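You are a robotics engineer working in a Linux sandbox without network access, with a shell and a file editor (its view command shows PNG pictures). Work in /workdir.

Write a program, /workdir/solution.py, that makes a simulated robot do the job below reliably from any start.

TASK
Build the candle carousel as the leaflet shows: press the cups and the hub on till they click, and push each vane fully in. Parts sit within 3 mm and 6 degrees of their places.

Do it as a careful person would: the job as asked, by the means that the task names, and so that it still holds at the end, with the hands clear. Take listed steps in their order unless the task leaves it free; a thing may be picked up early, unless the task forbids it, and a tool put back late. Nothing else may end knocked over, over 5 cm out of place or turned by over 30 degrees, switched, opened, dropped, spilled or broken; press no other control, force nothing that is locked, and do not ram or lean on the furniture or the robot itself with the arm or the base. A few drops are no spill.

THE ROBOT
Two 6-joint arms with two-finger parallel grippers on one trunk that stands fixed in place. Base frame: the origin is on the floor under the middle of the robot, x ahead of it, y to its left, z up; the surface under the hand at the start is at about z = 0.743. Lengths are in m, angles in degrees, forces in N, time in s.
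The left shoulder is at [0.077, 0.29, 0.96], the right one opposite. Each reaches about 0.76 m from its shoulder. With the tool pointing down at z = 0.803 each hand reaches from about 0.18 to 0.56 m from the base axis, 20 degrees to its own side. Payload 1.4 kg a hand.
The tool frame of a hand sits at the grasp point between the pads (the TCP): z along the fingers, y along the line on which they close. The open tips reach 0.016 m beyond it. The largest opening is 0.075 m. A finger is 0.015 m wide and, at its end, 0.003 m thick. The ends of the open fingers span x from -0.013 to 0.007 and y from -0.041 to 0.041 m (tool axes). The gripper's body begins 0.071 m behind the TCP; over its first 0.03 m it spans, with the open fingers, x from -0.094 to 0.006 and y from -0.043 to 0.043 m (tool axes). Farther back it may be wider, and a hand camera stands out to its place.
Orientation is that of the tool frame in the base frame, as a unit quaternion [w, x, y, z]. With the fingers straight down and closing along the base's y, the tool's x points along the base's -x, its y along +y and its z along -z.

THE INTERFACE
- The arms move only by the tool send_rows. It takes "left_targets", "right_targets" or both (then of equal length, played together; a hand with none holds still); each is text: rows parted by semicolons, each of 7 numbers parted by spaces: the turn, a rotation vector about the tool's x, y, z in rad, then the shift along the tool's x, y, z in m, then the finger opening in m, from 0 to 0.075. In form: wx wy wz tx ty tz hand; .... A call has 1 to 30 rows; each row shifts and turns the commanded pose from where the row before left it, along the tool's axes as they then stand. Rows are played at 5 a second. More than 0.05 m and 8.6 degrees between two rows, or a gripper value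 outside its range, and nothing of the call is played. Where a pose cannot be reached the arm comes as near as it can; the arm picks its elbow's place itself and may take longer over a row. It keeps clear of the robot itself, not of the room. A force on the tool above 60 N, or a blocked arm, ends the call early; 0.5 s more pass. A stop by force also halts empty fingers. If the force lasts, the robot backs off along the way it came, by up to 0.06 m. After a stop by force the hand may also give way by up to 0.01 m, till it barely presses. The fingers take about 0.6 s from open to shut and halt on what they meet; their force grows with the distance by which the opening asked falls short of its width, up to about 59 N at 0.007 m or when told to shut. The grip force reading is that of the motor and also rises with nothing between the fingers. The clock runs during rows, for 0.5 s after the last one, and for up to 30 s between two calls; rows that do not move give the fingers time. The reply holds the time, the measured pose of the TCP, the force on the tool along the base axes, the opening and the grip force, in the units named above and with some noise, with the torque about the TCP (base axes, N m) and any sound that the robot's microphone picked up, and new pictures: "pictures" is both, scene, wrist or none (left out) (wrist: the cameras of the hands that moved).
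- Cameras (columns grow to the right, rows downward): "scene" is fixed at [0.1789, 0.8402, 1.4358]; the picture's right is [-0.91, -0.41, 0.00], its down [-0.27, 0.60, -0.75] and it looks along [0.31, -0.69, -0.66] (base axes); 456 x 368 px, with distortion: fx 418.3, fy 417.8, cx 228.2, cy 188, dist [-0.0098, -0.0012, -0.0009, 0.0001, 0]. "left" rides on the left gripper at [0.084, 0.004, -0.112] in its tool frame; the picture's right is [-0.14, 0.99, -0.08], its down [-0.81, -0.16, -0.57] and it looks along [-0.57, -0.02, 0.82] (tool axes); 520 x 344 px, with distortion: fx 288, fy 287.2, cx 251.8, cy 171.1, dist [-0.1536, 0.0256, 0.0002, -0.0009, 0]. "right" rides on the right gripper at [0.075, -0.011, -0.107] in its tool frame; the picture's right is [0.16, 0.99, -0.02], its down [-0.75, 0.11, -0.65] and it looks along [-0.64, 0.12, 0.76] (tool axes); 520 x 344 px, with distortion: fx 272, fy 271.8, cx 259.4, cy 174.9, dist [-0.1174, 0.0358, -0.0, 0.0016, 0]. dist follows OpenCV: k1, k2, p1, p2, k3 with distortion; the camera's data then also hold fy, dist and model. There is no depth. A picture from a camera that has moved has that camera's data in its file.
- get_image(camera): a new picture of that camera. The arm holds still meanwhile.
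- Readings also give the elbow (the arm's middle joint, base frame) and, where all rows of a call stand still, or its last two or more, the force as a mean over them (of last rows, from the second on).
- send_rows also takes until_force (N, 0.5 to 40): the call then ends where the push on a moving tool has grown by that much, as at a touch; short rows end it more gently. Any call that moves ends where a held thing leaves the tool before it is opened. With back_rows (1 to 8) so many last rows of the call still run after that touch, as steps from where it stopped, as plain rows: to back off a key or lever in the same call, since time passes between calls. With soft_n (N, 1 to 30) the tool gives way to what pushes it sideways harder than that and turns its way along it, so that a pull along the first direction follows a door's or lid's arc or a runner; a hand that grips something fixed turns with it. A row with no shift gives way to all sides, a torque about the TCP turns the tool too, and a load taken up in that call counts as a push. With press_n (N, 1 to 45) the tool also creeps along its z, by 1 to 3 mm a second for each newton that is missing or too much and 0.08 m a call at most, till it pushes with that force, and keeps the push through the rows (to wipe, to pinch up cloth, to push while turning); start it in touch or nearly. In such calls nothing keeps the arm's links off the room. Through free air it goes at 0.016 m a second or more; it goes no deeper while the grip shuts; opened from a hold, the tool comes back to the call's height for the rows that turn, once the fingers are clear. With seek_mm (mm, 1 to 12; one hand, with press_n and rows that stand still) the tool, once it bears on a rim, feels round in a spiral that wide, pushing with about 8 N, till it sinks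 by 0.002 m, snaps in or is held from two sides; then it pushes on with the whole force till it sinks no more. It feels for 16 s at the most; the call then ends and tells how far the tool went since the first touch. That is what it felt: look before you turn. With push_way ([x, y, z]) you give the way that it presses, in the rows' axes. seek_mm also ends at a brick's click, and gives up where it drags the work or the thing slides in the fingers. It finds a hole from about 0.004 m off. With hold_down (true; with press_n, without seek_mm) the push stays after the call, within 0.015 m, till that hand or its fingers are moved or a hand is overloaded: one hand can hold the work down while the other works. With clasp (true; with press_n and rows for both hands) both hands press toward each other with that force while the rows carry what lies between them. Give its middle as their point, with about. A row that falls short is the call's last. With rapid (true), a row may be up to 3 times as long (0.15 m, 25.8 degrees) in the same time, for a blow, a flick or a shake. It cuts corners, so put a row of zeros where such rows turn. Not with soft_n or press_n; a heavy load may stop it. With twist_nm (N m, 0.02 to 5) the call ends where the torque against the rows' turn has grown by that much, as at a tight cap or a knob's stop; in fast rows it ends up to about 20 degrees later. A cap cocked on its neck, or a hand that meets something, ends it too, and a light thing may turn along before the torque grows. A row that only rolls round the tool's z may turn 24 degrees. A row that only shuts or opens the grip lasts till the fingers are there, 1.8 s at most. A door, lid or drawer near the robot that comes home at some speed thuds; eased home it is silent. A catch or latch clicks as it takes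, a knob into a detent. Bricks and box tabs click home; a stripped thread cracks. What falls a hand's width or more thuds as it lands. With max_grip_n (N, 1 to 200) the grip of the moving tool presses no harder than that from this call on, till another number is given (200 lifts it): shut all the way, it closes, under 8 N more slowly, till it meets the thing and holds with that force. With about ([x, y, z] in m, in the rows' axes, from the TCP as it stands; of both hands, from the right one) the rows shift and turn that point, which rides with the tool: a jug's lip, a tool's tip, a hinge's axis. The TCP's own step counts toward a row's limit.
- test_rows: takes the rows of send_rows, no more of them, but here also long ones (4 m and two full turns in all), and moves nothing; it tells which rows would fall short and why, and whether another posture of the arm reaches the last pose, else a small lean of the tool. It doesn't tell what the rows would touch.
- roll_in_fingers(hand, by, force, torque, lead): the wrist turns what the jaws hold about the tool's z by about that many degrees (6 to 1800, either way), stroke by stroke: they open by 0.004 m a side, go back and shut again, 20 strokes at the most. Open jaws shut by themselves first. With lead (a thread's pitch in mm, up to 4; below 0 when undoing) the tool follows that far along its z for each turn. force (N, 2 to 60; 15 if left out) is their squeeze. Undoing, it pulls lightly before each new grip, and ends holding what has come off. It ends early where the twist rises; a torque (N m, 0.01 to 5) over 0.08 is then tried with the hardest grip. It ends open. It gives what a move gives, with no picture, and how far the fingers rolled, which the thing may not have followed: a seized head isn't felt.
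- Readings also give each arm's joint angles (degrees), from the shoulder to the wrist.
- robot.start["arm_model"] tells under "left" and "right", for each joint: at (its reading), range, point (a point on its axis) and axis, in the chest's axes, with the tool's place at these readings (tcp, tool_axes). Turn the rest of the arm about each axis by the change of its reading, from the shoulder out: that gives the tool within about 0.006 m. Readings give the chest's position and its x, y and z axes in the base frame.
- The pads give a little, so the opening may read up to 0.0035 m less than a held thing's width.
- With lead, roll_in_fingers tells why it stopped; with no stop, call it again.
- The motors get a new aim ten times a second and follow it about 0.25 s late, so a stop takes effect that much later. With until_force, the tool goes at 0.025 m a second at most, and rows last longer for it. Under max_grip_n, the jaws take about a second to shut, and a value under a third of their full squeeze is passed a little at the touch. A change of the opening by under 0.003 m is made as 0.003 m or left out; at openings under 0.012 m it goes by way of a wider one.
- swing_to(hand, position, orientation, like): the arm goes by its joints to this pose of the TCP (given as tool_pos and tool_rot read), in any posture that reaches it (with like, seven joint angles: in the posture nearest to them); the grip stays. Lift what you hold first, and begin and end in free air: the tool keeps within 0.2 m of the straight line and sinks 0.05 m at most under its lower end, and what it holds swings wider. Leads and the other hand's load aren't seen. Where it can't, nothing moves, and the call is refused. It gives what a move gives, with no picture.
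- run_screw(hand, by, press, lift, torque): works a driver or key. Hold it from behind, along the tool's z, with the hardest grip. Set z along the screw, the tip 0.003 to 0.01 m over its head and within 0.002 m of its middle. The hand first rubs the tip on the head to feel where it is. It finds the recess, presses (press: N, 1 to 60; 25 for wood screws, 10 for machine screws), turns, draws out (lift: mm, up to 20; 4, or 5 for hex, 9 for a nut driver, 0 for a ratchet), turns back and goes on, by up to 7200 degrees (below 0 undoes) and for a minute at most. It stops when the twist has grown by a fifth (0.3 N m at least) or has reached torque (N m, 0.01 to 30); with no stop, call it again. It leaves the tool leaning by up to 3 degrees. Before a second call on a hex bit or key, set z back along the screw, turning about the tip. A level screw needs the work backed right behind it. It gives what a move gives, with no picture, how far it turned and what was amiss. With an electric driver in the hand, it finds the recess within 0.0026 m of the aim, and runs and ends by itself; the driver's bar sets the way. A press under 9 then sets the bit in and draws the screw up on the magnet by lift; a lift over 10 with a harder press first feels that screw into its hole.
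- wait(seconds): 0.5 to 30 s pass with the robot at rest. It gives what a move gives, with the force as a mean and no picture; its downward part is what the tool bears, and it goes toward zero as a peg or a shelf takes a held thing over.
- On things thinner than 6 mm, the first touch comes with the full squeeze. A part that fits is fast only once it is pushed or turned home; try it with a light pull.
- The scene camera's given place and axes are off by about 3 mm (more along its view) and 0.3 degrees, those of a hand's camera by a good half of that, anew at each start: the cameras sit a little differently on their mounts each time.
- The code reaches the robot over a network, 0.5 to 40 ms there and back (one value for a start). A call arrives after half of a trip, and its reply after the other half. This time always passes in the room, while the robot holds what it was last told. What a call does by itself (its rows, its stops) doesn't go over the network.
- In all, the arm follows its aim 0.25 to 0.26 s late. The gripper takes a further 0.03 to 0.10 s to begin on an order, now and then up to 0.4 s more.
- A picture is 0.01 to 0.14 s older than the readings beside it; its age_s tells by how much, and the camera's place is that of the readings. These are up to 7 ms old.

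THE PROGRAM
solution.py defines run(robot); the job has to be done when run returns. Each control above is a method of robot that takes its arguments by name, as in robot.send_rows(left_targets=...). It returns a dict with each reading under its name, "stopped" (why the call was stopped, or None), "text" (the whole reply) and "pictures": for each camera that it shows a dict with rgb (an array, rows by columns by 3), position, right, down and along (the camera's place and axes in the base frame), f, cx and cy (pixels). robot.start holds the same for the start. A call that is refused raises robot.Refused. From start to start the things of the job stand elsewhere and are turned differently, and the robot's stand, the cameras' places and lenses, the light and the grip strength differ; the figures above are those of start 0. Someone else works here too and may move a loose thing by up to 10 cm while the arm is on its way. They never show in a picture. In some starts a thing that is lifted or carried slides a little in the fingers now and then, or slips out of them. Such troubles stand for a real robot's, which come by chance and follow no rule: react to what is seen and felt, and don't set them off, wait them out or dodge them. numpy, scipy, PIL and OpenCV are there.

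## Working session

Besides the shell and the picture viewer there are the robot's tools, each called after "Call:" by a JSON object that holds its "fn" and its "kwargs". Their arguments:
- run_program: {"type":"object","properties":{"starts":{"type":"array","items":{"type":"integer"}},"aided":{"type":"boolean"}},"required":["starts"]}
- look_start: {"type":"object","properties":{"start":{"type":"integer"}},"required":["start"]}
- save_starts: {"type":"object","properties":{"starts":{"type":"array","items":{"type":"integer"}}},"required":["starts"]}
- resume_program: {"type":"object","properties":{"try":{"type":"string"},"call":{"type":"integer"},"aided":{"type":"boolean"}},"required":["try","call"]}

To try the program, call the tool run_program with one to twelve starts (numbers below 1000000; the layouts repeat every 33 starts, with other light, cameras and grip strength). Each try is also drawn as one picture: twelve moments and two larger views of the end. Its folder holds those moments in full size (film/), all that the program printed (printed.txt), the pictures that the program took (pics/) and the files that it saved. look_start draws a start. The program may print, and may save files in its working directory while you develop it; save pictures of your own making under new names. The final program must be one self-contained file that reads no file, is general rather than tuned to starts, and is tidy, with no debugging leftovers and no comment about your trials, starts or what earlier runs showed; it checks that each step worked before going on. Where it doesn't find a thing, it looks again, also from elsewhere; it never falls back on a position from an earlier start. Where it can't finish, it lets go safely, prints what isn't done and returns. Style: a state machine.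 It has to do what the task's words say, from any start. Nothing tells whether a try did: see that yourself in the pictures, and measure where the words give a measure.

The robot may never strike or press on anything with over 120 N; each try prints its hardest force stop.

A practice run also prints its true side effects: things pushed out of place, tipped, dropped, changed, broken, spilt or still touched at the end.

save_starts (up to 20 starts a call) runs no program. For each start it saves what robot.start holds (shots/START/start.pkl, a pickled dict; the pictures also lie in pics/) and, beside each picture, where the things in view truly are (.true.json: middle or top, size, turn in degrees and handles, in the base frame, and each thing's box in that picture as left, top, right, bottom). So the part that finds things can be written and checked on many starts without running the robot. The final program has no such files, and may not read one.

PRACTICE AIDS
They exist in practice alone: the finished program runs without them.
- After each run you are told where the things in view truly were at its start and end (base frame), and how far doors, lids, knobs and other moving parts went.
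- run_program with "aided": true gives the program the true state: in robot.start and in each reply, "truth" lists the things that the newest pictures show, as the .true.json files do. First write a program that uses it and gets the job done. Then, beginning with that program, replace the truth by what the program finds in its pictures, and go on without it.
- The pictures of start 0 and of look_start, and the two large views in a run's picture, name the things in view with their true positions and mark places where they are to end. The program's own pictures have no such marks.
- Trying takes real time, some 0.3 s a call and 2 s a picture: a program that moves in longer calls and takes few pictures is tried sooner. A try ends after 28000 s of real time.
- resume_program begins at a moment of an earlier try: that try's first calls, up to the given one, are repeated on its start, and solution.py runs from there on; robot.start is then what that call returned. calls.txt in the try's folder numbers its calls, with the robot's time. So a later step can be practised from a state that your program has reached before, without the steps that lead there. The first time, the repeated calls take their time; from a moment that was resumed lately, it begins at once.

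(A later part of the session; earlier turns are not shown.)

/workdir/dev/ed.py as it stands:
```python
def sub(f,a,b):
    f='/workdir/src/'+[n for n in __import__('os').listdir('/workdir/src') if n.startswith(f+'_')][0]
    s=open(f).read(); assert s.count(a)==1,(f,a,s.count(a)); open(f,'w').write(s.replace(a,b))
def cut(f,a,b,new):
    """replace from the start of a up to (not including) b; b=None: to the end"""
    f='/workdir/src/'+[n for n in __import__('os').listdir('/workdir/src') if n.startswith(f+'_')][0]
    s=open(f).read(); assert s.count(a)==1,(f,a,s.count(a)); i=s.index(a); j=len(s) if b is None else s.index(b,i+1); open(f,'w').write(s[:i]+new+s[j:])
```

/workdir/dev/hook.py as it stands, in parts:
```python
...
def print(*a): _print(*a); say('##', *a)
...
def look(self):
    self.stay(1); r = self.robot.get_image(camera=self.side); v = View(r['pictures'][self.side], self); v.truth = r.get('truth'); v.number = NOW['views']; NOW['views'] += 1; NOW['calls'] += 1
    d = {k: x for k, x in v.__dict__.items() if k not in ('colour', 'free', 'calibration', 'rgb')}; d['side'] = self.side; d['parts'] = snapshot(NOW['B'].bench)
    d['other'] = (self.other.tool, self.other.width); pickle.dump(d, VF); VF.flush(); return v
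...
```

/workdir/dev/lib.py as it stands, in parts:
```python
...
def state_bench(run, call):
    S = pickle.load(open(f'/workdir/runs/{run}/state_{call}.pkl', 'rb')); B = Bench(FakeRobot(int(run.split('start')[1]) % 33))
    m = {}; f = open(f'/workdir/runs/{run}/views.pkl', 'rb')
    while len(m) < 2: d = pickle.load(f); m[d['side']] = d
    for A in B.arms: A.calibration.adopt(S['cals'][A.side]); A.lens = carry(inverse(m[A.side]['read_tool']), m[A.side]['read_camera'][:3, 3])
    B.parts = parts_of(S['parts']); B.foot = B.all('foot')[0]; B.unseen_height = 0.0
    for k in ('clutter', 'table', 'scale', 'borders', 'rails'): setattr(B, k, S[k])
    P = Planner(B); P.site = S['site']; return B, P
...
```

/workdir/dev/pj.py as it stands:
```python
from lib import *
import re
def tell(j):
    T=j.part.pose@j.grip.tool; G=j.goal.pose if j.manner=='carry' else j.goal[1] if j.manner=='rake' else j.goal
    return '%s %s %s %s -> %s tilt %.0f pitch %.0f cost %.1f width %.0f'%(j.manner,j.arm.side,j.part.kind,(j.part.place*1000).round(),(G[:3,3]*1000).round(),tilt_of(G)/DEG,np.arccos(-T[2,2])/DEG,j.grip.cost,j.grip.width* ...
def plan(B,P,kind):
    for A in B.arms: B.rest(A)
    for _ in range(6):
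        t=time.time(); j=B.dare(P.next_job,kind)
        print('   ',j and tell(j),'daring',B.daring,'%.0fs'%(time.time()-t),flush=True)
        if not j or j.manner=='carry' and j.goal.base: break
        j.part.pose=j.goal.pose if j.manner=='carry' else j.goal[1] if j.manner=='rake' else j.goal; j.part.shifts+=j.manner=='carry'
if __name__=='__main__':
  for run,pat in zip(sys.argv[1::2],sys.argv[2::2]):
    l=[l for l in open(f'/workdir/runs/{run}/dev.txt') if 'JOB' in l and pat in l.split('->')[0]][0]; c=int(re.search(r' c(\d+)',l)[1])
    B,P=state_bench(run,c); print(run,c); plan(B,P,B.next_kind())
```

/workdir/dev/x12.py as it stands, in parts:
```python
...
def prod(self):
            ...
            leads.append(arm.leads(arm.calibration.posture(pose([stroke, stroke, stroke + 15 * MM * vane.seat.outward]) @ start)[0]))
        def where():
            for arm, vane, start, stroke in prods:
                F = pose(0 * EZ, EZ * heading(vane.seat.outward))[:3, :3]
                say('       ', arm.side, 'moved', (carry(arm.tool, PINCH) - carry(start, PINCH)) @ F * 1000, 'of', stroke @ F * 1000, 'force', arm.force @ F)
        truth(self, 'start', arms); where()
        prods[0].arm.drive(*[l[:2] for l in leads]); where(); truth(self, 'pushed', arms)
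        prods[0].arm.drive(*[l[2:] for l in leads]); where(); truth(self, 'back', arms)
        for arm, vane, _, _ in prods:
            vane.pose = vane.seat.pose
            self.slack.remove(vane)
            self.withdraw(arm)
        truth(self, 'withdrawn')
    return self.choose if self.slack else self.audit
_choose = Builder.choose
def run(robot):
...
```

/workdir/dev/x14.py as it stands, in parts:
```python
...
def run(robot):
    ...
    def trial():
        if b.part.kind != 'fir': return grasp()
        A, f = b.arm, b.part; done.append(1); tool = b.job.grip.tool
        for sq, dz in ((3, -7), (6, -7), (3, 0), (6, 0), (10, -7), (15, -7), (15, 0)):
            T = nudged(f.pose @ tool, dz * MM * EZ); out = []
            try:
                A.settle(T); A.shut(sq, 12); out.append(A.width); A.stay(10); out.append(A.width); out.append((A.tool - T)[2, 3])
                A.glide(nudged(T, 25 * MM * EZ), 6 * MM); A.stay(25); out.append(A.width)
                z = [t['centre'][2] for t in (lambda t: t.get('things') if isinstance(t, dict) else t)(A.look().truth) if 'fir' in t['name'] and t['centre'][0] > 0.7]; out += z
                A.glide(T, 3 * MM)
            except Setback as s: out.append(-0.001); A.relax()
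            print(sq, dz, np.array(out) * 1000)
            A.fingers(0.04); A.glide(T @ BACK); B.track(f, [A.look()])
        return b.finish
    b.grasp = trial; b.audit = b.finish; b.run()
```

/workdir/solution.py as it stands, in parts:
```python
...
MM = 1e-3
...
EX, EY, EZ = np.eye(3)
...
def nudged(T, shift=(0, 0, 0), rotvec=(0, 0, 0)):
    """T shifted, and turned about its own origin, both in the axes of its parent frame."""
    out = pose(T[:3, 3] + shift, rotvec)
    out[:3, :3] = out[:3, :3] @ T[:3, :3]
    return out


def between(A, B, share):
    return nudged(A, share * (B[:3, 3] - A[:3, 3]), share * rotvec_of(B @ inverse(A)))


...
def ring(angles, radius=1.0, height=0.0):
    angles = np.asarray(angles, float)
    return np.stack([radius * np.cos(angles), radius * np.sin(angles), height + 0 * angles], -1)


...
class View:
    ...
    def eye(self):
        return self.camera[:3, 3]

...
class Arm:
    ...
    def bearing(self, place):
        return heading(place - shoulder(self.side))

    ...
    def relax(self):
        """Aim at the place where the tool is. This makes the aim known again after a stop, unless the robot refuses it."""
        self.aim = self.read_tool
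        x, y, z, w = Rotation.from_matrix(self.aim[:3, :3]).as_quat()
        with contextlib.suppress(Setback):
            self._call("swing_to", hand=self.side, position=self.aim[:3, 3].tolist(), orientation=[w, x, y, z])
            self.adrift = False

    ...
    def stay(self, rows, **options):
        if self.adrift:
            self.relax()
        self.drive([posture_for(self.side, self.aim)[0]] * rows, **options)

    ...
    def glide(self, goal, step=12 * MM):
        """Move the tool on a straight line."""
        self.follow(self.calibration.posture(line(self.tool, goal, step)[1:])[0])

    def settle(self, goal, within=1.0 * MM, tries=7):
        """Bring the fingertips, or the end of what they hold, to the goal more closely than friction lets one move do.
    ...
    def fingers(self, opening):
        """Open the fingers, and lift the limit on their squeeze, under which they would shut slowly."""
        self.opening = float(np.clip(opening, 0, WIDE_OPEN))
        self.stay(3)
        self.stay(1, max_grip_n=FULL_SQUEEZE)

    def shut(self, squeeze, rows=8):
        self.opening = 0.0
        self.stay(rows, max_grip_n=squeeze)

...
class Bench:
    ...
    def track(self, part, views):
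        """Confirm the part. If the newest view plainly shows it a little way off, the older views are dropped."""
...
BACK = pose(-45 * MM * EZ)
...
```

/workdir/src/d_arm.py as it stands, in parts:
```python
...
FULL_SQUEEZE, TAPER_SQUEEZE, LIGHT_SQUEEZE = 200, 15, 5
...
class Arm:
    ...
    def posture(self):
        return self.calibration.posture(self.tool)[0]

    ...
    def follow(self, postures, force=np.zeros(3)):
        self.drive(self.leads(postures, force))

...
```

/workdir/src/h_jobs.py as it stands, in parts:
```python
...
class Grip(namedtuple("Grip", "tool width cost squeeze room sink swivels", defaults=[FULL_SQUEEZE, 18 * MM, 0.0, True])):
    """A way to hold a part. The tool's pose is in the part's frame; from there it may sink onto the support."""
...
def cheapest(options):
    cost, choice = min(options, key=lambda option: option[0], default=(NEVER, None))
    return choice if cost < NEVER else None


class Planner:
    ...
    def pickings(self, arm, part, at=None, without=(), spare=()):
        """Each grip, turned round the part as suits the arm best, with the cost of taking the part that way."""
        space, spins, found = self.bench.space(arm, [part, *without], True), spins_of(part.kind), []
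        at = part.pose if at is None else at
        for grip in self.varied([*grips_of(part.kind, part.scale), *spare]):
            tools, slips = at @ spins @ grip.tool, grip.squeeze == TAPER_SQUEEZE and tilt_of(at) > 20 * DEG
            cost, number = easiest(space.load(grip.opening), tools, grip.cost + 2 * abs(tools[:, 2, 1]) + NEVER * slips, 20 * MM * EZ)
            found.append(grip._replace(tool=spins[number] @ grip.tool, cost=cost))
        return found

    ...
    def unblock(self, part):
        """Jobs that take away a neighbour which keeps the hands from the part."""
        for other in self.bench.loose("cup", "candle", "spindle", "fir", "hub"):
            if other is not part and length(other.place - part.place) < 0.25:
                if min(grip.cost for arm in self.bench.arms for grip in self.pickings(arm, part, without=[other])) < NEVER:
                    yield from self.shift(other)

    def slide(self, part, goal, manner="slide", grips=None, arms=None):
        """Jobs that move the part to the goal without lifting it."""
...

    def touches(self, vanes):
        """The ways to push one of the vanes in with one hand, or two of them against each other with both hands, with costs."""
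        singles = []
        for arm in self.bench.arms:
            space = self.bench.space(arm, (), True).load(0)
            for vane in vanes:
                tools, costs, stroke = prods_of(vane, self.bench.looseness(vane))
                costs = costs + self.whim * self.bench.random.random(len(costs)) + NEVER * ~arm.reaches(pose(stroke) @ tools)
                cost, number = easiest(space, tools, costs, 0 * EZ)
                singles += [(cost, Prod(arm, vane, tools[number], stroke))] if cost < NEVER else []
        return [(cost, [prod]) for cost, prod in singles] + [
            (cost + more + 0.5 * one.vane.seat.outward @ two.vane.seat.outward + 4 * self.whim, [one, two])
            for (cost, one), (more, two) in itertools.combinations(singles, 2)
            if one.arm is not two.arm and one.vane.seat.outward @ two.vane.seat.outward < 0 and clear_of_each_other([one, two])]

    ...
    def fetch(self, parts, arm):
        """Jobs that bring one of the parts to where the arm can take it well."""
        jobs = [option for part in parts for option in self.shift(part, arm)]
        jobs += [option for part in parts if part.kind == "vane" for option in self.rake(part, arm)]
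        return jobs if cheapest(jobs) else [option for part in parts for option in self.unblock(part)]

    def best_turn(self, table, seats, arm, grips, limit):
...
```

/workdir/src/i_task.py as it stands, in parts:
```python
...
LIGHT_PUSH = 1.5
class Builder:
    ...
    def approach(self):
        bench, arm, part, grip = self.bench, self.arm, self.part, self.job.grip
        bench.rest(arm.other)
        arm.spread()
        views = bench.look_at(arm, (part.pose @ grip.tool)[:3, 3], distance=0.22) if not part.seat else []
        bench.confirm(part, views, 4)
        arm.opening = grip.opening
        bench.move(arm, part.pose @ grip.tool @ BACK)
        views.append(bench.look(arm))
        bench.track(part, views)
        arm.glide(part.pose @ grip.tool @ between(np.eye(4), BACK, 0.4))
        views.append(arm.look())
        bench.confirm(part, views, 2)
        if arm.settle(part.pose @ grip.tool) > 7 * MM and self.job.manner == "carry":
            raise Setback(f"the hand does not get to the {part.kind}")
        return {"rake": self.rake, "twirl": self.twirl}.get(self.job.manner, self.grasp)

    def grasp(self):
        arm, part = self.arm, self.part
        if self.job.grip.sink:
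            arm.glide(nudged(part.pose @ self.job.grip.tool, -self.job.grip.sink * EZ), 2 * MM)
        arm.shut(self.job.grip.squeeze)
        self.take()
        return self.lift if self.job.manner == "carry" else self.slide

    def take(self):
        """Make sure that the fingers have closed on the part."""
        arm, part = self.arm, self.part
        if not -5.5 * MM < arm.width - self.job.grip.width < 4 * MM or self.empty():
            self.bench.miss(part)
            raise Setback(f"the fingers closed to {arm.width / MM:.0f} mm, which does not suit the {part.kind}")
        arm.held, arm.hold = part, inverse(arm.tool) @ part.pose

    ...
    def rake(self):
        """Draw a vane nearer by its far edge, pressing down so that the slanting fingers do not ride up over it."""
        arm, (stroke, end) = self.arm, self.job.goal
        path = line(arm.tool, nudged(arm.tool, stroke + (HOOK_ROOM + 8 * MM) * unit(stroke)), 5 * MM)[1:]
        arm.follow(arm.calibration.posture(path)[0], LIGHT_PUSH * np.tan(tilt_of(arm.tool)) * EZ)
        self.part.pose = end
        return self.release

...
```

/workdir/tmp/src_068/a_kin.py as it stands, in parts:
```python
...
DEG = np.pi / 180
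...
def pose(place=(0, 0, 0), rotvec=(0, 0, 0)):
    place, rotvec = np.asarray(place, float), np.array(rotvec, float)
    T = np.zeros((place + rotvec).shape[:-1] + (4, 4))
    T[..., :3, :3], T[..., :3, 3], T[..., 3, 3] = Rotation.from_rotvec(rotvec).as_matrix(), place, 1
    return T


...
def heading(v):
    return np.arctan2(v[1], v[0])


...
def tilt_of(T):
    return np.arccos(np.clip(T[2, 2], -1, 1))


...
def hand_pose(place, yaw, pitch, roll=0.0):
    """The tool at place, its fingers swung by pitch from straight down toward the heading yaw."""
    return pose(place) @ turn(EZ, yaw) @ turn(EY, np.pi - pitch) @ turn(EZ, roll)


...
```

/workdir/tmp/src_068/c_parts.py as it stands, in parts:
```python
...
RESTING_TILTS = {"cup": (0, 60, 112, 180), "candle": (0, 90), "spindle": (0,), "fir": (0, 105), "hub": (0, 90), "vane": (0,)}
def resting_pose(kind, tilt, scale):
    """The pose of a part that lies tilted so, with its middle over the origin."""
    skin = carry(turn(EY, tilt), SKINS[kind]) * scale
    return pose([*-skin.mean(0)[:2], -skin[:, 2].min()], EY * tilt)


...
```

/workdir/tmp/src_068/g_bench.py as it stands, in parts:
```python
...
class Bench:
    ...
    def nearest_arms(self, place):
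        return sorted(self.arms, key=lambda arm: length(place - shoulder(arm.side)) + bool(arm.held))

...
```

```bash
cd /workdir/dev; python3 - <<'EOF'
s=open('x14.py').read()
i=s.index("        for sq, dz in"); j=s.index("        return b.finish")
s=s[:i]+'''        def where():
            t = A.look().truth; t = t.get('things') if isinstance(t, dict) else t
            return min((np.array(x['centre']) - f.place for x in t if 'fir' in x['name']), key=length, default=np.zeros(3)) * 1000
        for n, (sq, dz, step) in enumerate(((3, 0, 3), (3, 0, 3), (5, -4, 8), (5, -4, 8), (5, 0, 20), (5, 0, 20))):
            T = nudged(f.pose @ tool, dz * MM * EZ); out = []
            try:
                A.settle(T); A.shut(sq, 10); out += [A.width, (A.tool - T)[2, 3]]
                A.glide(nudged(T, ring(A.bearing(f.place), 0.03 if n % 2 else -0.036)), step * MM); out += [A.width, (A.tool - T)[2, 3]]
            except Setback as s: out.append(-0.001); A.relax()
            w = where(); A.fingers(0.04); A.glide(A.tool @ between(np.eye(4), BACK, 0.5)); A.stay(5); e = where()
            print(sq, dz, step, np.array(out) * 1000, w, e)
            if e[2] < 20: break
            f.pose = nudged(f.pose, e * (MM, MM, 0)); B.track(f, [A.look()])
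'''+s[j:]
open('x14.py','w').write(s)
EOF
cd .. && cat src/*.py dev/hook.py dev/x14.py > solution.py
```

```text
(no output)
```

Call:
{"fn": "run_program", "kwargs": {"starts": [14,245,212], "aided": true}}

```text
start 14: the program ran to its end; ended at 288 s after 208 calls; force stops 0; side effects: none; picture: runs/072_start14/film.png
truly, at the start (base frame, m): carousel foot middle [0.604, -0.062, 0.786], turned -77.0 degrees; carousel spindle middle [0.691, -0.323, 0.852], turned -147.0 degrees; little fir middle [0.759, -0.059, 0.78], turned -105.0 degrees; little fir middle [0.616, -0.21, 0.78], turned -113.0 degrees; little fir middle [0.434, 0.397, 0.78], turned -129.0 degrees; red candle middle [0.398, 0.35, 0.783], turned 94.0 degrees; red candle middle [0.523, -0.27, 0.783], turned -116.0 degrees; red candle middle [0.485, 0.434, 0.783], turned -20.0 degrees; red candle middle [0.501, -0.238, 0.783], turned 39.0 degrees; fan vane middle [0.512, 0.335, 0.765], turned -87.0 degrees; fan vane middle [0.579, 0.339, 0.765], turned -87.0 degrees; fan vane middle [0.646, 0.343, 0.765], turned -87.0 degrees; fan vane middle [0.519, 0.205, 0.765], turned -87.0 degrees; fan vane middle [0.586, 0.209, 0.765], turned -87.0 degrees; fan vane middle [0.653, 0.213, 0.765], turned -87.0 degrees; candle cup middle [0.394, -0.168, 0.763], turned 135.0 degrees
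truly, at the end (base frame, m): carousel foot middle [0.425, -0.083, 0.786], turned -59.0 degrees; carousel spindle middle [0.691, -0.323, 0.852], turned -147.0 degrees; little fir middle [0.697, -0.088, 0.76], turned -51.0 degrees; little fir middle [0.616, -0.21, 0.78], turned -113.0 degrees; little fir middle [0.434, 0.397, 0.78], turned -129.0 degrees; red candle middle [0.398, 0.35, 0.783], turned 94.0 degrees; red candle middle [0.523, -0.27, 0.783], turned -116.0 degrees; red candle middle [0.485, 0.434, 0.783], turned -20.0 degrees; red candle middle [0.501, -0.238, 0.783], turned 39.0 degrees; fan vane middle [0.512, 0.335, 0.765], turned -87.0 degrees; fan vane middle [0.579, 0.339, 0.765], turned -87.0 degrees; fan vane middle [0.646, 0.343, 0.765], turned -87.0 degrees; fan vane middle [0.519, 0.205, 0.765], turned -87.0 degrees; fan vane middle [0.586, 0.209, 0.765], turned -87.0 degrees; fan vane middle [0.653, 0.213, 0.765], turned -87.0 degrees; candle cup middle [0.399, 0.199, 0.763], turned -180.0 degrees
3 0 3 [ 0.  17.3  0.  -2.7] [-61.5 -29.8   8.5] [-61.5 -29.8   8.5]
The carousel is built.

start 245: the program ran to its end; ended at 281 s after 207 calls; force stops 0; side effects: none; picture: runs/072_start245/film.png
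truly, at the start (base frame, m): carousel foot middle [0.604, -0.062, 0.786], turned -77.0 degrees; carousel spindle middle [0.691, -0.323, 0.852], turned -147.0 degrees; little fir middle [0.759, -0.059, 0.78], turned -105.0 degrees; little fir middle [0.616, -0.21, 0.78], turned -113.0 degrees; little fir middle [0.434, 0.397, 0.78], turned -129.0 degrees; red candle middle [0.398, 0.349, 0.783], turned 94.0 degrees; red candle middle [0.523, -0.27, 0.783], turned -116.0 degrees; red candle middle [0.485, 0.433, 0.783], turned -20.0 degrees; red candle middle [0.501, -0.238, 0.783], turned 39.0 degrees; fan vane middle [0.512, 0.335, 0.765], turned -87.0 degrees; fan vane middle [0.579, 0.339, 0.765], turned -87.0 degrees; fan vane middle [0.646, 0.343, 0.765], turned -87.0 degrees; fan vane middle [0.519, 0.205, 0.765], turned -87.0 degrees; fan vane middle [0.586, 0.209, 0.765], turned -87.0 degrees; fan vane middle [0.654, 0.213, 0.765], turned -87.0 degrees; candle cup middle [0.394, -0.168, 0.763], turned 135.0 degrees
truly, at the end (base frame, m): carousel foot middle [0.426, -0.083, 0.786], turned -59.0 degrees; carousel spindle middle [0.691, -0.323, 0.852], turned -147.0 degrees; little fir middle [0.774, -0.17, 0.76], turned 54.0 degrees; little fir middle [0.616, -0.21, 0.78], turned -113.0 degrees; little fir middle [0.434, 0.397, 0.78], turned -129.0 degrees; red candle middle [0.398, 0.349, 0.783], turned 94.0 degrees; red candle middle [0.523, -0.27, 0.783], turned -116.0 degrees; red candle middle [0.485, 0.433, 0.783], turned -20.0 degrees; red candle middle [0.501, -0.238, 0.783], turned 39.0 degrees; fan vane middle [0.512, 0.335, 0.765], turned -87.0 degrees; fan vane middle [0.579, 0.339, 0.765], turned -87.0 degrees; fan vane middle [0.646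, 0.343, 0.765], turned -87.0 degrees; fan vane middle [0.519, 0.205, 0.765], turned -87.0 degrees; fan vane middle [0.586, 0.209, 0.765], turned -87.0 degrees; fan vane middle [0.654, 0.213, 0.765], turned -87.0 degrees; candle cup middle [0.531, -0.36, 0.763], turned 117.0 degrees
3 0 3 [-1.] [  14.1 -111.4    7.8] [  14.1 -111.4    7.8]
The carousel is built.

start 212: the program ran to its end; ended at 273 s after 205 calls; force stops 0; side effects: none; picture: runs/072_start212/film.png
truly, at the start (base frame, m): carousel foot middle [0.604, -0.062, 0.786], turned -77.0 degrees; carousel spindle middle [0.691, -0.323, 0.852], turned -147.0 degrees; little fir middle [0.759, -0.059, 0.78], turned -105.0 degrees; little fir middle [0.616, -0.21, 0.78], turned -113.0 degrees; little fir middle [0.434, 0.397, 0.78], turned -129.0 degrees; red candle middle [0.398, 0.35, 0.783], turned 94.0 degrees; red candle middle [0.523, -0.27, 0.783], turned -116.0 degrees; red candle middle [0.485, 0.434, 0.783], turned -20.0 degrees; red candle middle [0.501, -0.238, 0.783], turned 39.0 degrees; fan vane middle [0.512, 0.335, 0.765], turned -87.0 degrees; fan vane middle [0.579, 0.339, 0.765], turned -87.0 degrees; fan vane middle [0.646, 0.343, 0.765], turned -87.0 degrees; fan vane middle [0.519, 0.205, 0.765], turned -87.0 degrees; fan vane middle [0.586, 0.209, 0.765], turned -87.0 degrees; fan vane middle [0.653, 0.213, 0.765], turned -87.0 degrees; candle cup middle [0.394, -0.168, 0.763], turned 135.0 degrees
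truly, at the end (base frame, m): carousel foot middle [0.426, -0.08, 0.786], turned -59.0 degrees; carousel spindle middle [0.691, -0.323, 0.852], turned -147.0 degrees; little fir middle [0.702, -0.09, 0.76], turned -46.0 degrees; little fir middle [0.616, -0.21, 0.78], turned -113.0 degrees; little fir middle [0.434, 0.397, 0.78], turned -129.0 degrees; red candle middle [0.398, 0.35, 0.783], turned 94.0 degrees; red candle middle [0.523, -0.27, 0.783], turned -116.0 degrees; red candle middle [0.485, 0.434, 0.783], turned -20.0 degrees; red candle middle [0.501, -0.238, 0.783], turned 39.0 degrees; fan vane middle [0.512, 0.335, 0.765], turned -87.0 degrees; fan vane middle [0.579, 0.339, 0.765], turned -87.0 degrees; fan vane middle [0.646, 0.343, 0.765], turned -87.0 degrees; fan vane middle [0.519, 0.205, 0.765], turned -87.0 degrees; fan vane middle [0.586, 0.209, 0.765], turned -87.0 degrees; fan vane middle [0.653, 0.213, 0.765], turned -87.0 degrees; candle cup middle [0.53, -0.361, 0.763], turned 114.0 degrees
3 0 3 [16.8  2.  15.5  1. ] [-25.3 -10.6  27.2] [-57.3 -32.6   7.2]
The carousel is built.
```

```bash
cd /workdir/dev; cat > _e.py <<'EOF'
from ed import *
sub('h', 'grip.squeeze == TAPER_SQUEEZE and tilt_of(at) > 20 * DEG', 'grip.squeeze == TAPER_SQUEEZE and (tilt_of(at) > 20 * DEG or self.whim > 0.5)')
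sub('h', '''    def touches(self, vanes):''', '''    def topple(self, fir):
        """Jobs that lay a fir down toward the nearer arm, its top caught between the fingers, so that its waist comes into reach."""
        arm = self.bench.nearest_arms(fir.place)[0]
        stroke = ring(arm.bearing(fir.place), -25 * MM)
        end = pose(fir.place + 2.6 * stroke, EZ * heading(stroke)) @ resting_pose("fir", RESTING_TILTS["fir"][1] * DEG, fir.scale)
        hooks = [Grip(hand_pose(64 * fir.scale * MM * EZ, 0, pitch) @ pose((-7 * MM, 0, -8 * MM)), 0.0, 20.0, room=9 * MM, sink=15 * MM)
                 for pitch in np.arange(58, 75, 2) * DEG]
        for cost, job in self.slide(fir, nudged(fir.pose, stroke - 12 * MM * EZ), "rake", hooks, [arm]):
            yield cost, job._replace(goal=(stroke, end))

    def touches(self, vanes):''')
sub('h', '''        return jobs if cheapest(jobs) else [option for part in parts for option in self.unblock(part)]
''', '''        if not cheapest(jobs):
            jobs += [option for part in parts for option in self.unblock(part)]
            jobs += [option for part in parts if part.kind == "fir" and not part.fallen for option in self.topple(part)]
        return jobs
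''')
sub('i', '''        return {"rake": self.rake, "twirl": self.twirl}''', '''        if grip.sink:
            arm.glide(nudged(part.pose @ grip.tool, -grip.sink * EZ), 2 * MM)
        return {"rake": self.rake, "twirl": self.twirl}''')
sub('i', '''        arm, part = self.arm, self.part
        if self.job.grip.sink:
            arm.glide(nudged(part.pose @ self.job.grip.tool, -self.job.grip.sink * EZ), 2 * MM)
        arm.shut(self.job.grip.squeeze)
        self.take()''', '''        self.arm.shut(self.job.grip.squeeze)
        self.take()''')
sub('i', '"""Draw a vane nearer by its far edge, pressing down so that the slanting fingers do not ride up over it."""', '"""Draw a part nearer, pressing down so that the slanting fingers do not ride up over it."""')
sub('i', '''        arm.follow(arm.calibration.posture(path)[0], LIGHT_PUSH * np.tan(tilt_of(arm.tool)) * EZ)
''', '''        arm.follow(arm.calibration.posture(path)[0], LIGHT_PUSH * (np.tan(tilt_of(arm.tool)) if self.part.kind == "vane" else -0.7) * EZ)
''')
EOF
python3 _e.py; cat > t2.py <<'EOF'
from pj import *
B,P=state_bench('068_start212',821); P.whim=0.6
plan(B,P,'fir')
EOF
OMP_NUM_THREADS=1 timeout 400 python3 t2.py
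```

```text
    rake right fir [759. -58. 754.] -> [719. -72. 773.] tilt 105 pitch 74 cost 20.3 width 0 daring 0.0 18s
    twirl right spindle [428. -84. 773.] -> [428. -84. 773.] tilt 0 pitch 45 cost 0.2 width 18 daring 0.0 17s
    carry right fir [719. -72. 773.] -> [ 479. -369.  772.] tilt 105 pitch 52 cost 2.6 width 29 daring 0.0 6s
    carry right fir [ 479. -369.  772.] -> [ 459. -114.  781.] tilt 0 pitch 50 cost 2.1 width 29 daring 0.0 3s
```

```bash
cd /workdir; ls; wc -l src/*.py; ls runs | tail -20; cat dev/hook.py
```

```text
__pycache__
dev
dev.txt
pics
runs
shots
solution.py
src
start0
tmp
views.pkl
   240 src/a_kin.py
   167 src/b_view.py
   323 src/c_parts.py
   223 src/d_arm.py
   129 src/e_plan.py
   203 src/f_find.py
   274 src/g_bench.py
   418 src/h_jobs.py
   525 src/i_task.py
  2502 total
068_start224
068_start227
068_start228
068_start230
069_start0
069_start212
069_start6
070_start14
070_start179
070_start212
070_start245
070_start254
070_start278
070_start47
070_start80
071_start14
071_start245
072_start14
072_start212
072_start245


import pickle, time, sys, traceback
np.set_printoptions(precision=1, suppress=True, linewidth=200)
OUT = open('dev.txt', 'w'); VF = open('views.pkl', 'wb'); NOW = dict(t=0, calls=0, views=0)
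def say(*a): _print(*a, file=OUT, flush=True)
_print = print
def print(*a): _print(*a); say('##', *a)
def snapshot(B): return [(p.kind, p.pose, p.scale, p.seat and (B.parts.index(p.seat.base), p.seat.base.seats.index(p.seat))) for p in B.parts]
def vanes(T):
    T = T.get('things') if isinstance(T, dict) else T
    if not T: return
    at = lambda t: np.array(t['centre']) * 1000
    c = [at(t) for t in T if 'hub' in t['name']] or [at(t) for t in T if 'spindle' in t['name']]; V = [at(t) - c[0] for t in T if c and 'vane' in t['name'] and at(t)[2] > 900 and length((at(t) - c[0])[:2]) < 85]
    if len(V) >= 4:
        for _ in range(3):
            V = np.array(V); h = np.arctan2(V[:, 1], V[:, 0]); r = length(V[:, :2]); e = wrap(h - h[0], 60 * DEG)
            V = V - [*np.linalg.lstsq(np.c_[-np.sin(h), np.cos(h), r], e * r, rcond=None)[0][:2], 0]
        V = list(V)
    if V: say('      true vanes t%.0f' % NOW['t'], 'hub' * any('hub' in t['name'] for t in T), *['%.0f:%.1f' % (heading(v) / DEG, length(v[:2]) - 65.6 * NOW['B'].bench.scale) for v in sorted(V, key=heading)])
def look(self):
    self.stay(1); r = self.robot.get_image(camera=self.side); v = View(r['pictures'][self.side], self); v.truth = r.get('truth'); v.number = NOW['views']; NOW['views'] += 1; NOW['calls'] += 1
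    d = {k: x for k, x in v.__dict__.items() if k not in ('colour', 'free', 'calibration', 'rgb')}; d['side'] = self.side; d['parts'] = snapshot(NOW['B'].bench)
    d['other'] = (self.other.tool, self.other.width); pickle.dump(d, VF); VF.flush(); return v
Arm.look = look
_call = Arm._call
def call(self, name, **a):
    r = _call(self, name, **a); NOW['t'] = r['time_s']; NOW['calls'] += 1
    odd = {k: v for k, v in r.items() if k not in self.robot.start and 'mean' not in k and 'allow' not in k and k not in ('truth', 'stops so far')}
    if odd: say('   !!', r['time_s'], odd)
    return r
Arm._call = call
_fit = fit
def fit(doubts, views, *a, **k):
    who = sys._getframe(1).f_code.co_name; before = [p.pose for p in doubts]; s = _fit(doubts, views, *a, **k)
    if who in ('confirm', 'measure', 'sight', 'check_hold', 'roll_call') or (who == 'likeness' and s[0] < 0.36 and sys._getframe(3).f_code.co_name in ('confirm', 'look')) or (who == 'find_standing' and NOW['views'] > 28):
        say('      fit', who, [v.number for v in views], *['%s %.2f %s %s' % (p.kind, x, (p.pose - b)[:3, 3] * 1000, rotvec_of(p.pose @ inverse(b)) / DEG) for p, b, x in zip(doubts, before, s)])
    return s
_push = Arm.push
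def push(self, at, forces, rocking=0.0):
    _push(self, at, forces, rocking); say('      push %.0f %.1f left %.1f' % (max(forces), rocking, NOW['B'].way_left() * 1000), self.force)
Arm.push = push
_follow_turn = follow_turn
def follow_turn(part, views, others):
    b = part.pose; _follow_turn(part, views, others)
    if part.seats: say('      turn', part.kind, '%.1f' % (rotvec_of(part.pose @ inverse(b))[2] / DEG))
def wrap_state(name):
    f = getattr(Builder, name)
    def g(self):
        NOW['B'] = self; B = self.bench
        if name == 'choose':
            pickle.dump(dict(parts=snapshot(B), cals={a.side: a.calibration.values for a in B.arms}, site=self.planner.site, **{k: getattr(B, k) for k in ('clutter', 'table', 'scale', 'borders', 'rails')}), open('state_%d.pkl' % NOW['calls'], 'wb'))
        n = f(self); x = ''
        if name == 'choose' and n == self.prod: x = 'PRODS ' + ' '.join('+'.join('%s%.0f' % (p.arm.side[0], heading(p.vane.seat.outward) / DEG) for p in t) for t in self.job.goal)
        elif name == 'choose' and n == self.approach:
            j = self.job; T = j.part.pose @ j.grip.tool; G = j.goal.pose if j.manner == 'carry' else T if j.manner == 'prod' else j.goal[1] if j.manner == 'rake' else j.goal
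            x = 'JOB %s %s %s %s -> %s%s pitch %.0f cost %.1f' % (j.manner, j.arm.side, j.part.kind, j.part.place * 1000, G[:3, 3] * 1000, ' turn %.0f' % (rotvec_of(G @ inverse(j.part.pose))[2] / DEG) if j.manner in ('slide', 'twirl') else '', np.arccos(np.clip(-T[2, 2], -1, 1)) / DEG, j.grip.cost)
        elif name == 'grasp': x = 'width %.1f of %.1f' % (self.arm.width * 1000, self.job.grip.width * 1000)
        elif name == 'approach': x = 'miss %s' % ((inverse(self.part.pose @ self.job.grip.tool) @ self.arm.tool)[:3, 3] * 1000)
        elif name == 'audit': x = str(np.array([p.seat.way_left(p) for p in B.all('vane') if p.seat]) * 1000) + str(np.array([heading(p.seat.outward) for p in B.all('vane') if p.seat]) / DEG)
        elif name in ('search', 'survey'): x = 'parts %d' % len(B.parts)
        elif name == 'carry': D = self.arm.hold @ self.job.grip.tool; x = 'hold %s %s' % ((carry(D, PINCH) - PINCH) * 1000, rotvec_of(D) / DEG)
        elif name in ('sight', 'align', 'insert', 'press', 'slide_in', 'lower'): x = rel(self)
        say(('' if name == 'choose' else '  ') + name, 't%.0f c%d' % (NOW['t'], NOW['calls']), x); return n
    g.__name__ = name; setattr(Builder, name, g)
def rel(b):
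    S = b.seat.pose @ b.spin; D = inverse(S) @ b.part.pose; R = np.eye(3) if b.part.kind == 'vane' else S[:3, :3]
    return 'rel %s %s' % (R @ D[:3, 3] * 1000, R @ rotvec_of(D) / DEG)
_measure = Builder.measure
def measure(self, *a): s = _measure(self, *a); say('    seen', rel(self)); return s
Builder.measure = measure
_sway, _rub = Builder.sway, Builder.rub
def sway(self): r = rel(self); s = _sway(self); say('    sway %.1f' % (s * 1000), r); return s
def rub(self): r = rel(self); _rub(self); say('    rub', r, rel(self))
Builder.sway, Builder.rub = sway, rub
_audit = Builder.audit
def audit(self):
    if 'truth' in self.bench.arms[0].robot.start: say('   scene'); vanes(self.bench.arms[0].robot.get_image(camera='scene').get('truth')); NOW['calls'] += 1
    return _audit(self)
Builder.audit = audit
for name in 'survey search choose approach grasp slide lift carry set_down sight align insert press slide_in lower roll_call twirl back_out release review inspect recover finish audit rake prod regrip'.split():
    if hasattr(Builder, name): wrap_state(name)
def resume(robot, path):
    S = pickle.load(open('/workdir/runs/' + path, 'rb')); robot.start['pictures'] = {s: robot.get_image(camera=s)['pictures'][s] for s in SIDES}; b = NOW['B'] = Builder(robot); B = b.bench
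    for A in B.arms: A.calibration.adopt(S['cals'][A.side]); A.opening = min(A.width, WIDE_OPEN)
    B.parts = [Part(*p[:3]) for p in S['parts']]; b.planner.site = S['site']; b.tours = 1; B.foot = B.all('foot')[0]; B.unseen_height = 0.0
    for p, q in zip(B.parts, S['parts']):
        if q[3]: p.seat = B.parts[q[3][0]].seats[q[3][1]]; p.seat.part = p
    for k in ('clutter', 'table', 'scale', 'borders', 'rails'): setattr(B, k, S[k])
    survey = b.survey
    def first(): b.survey = survey; return b.choose
    b.survey = first; return b
```

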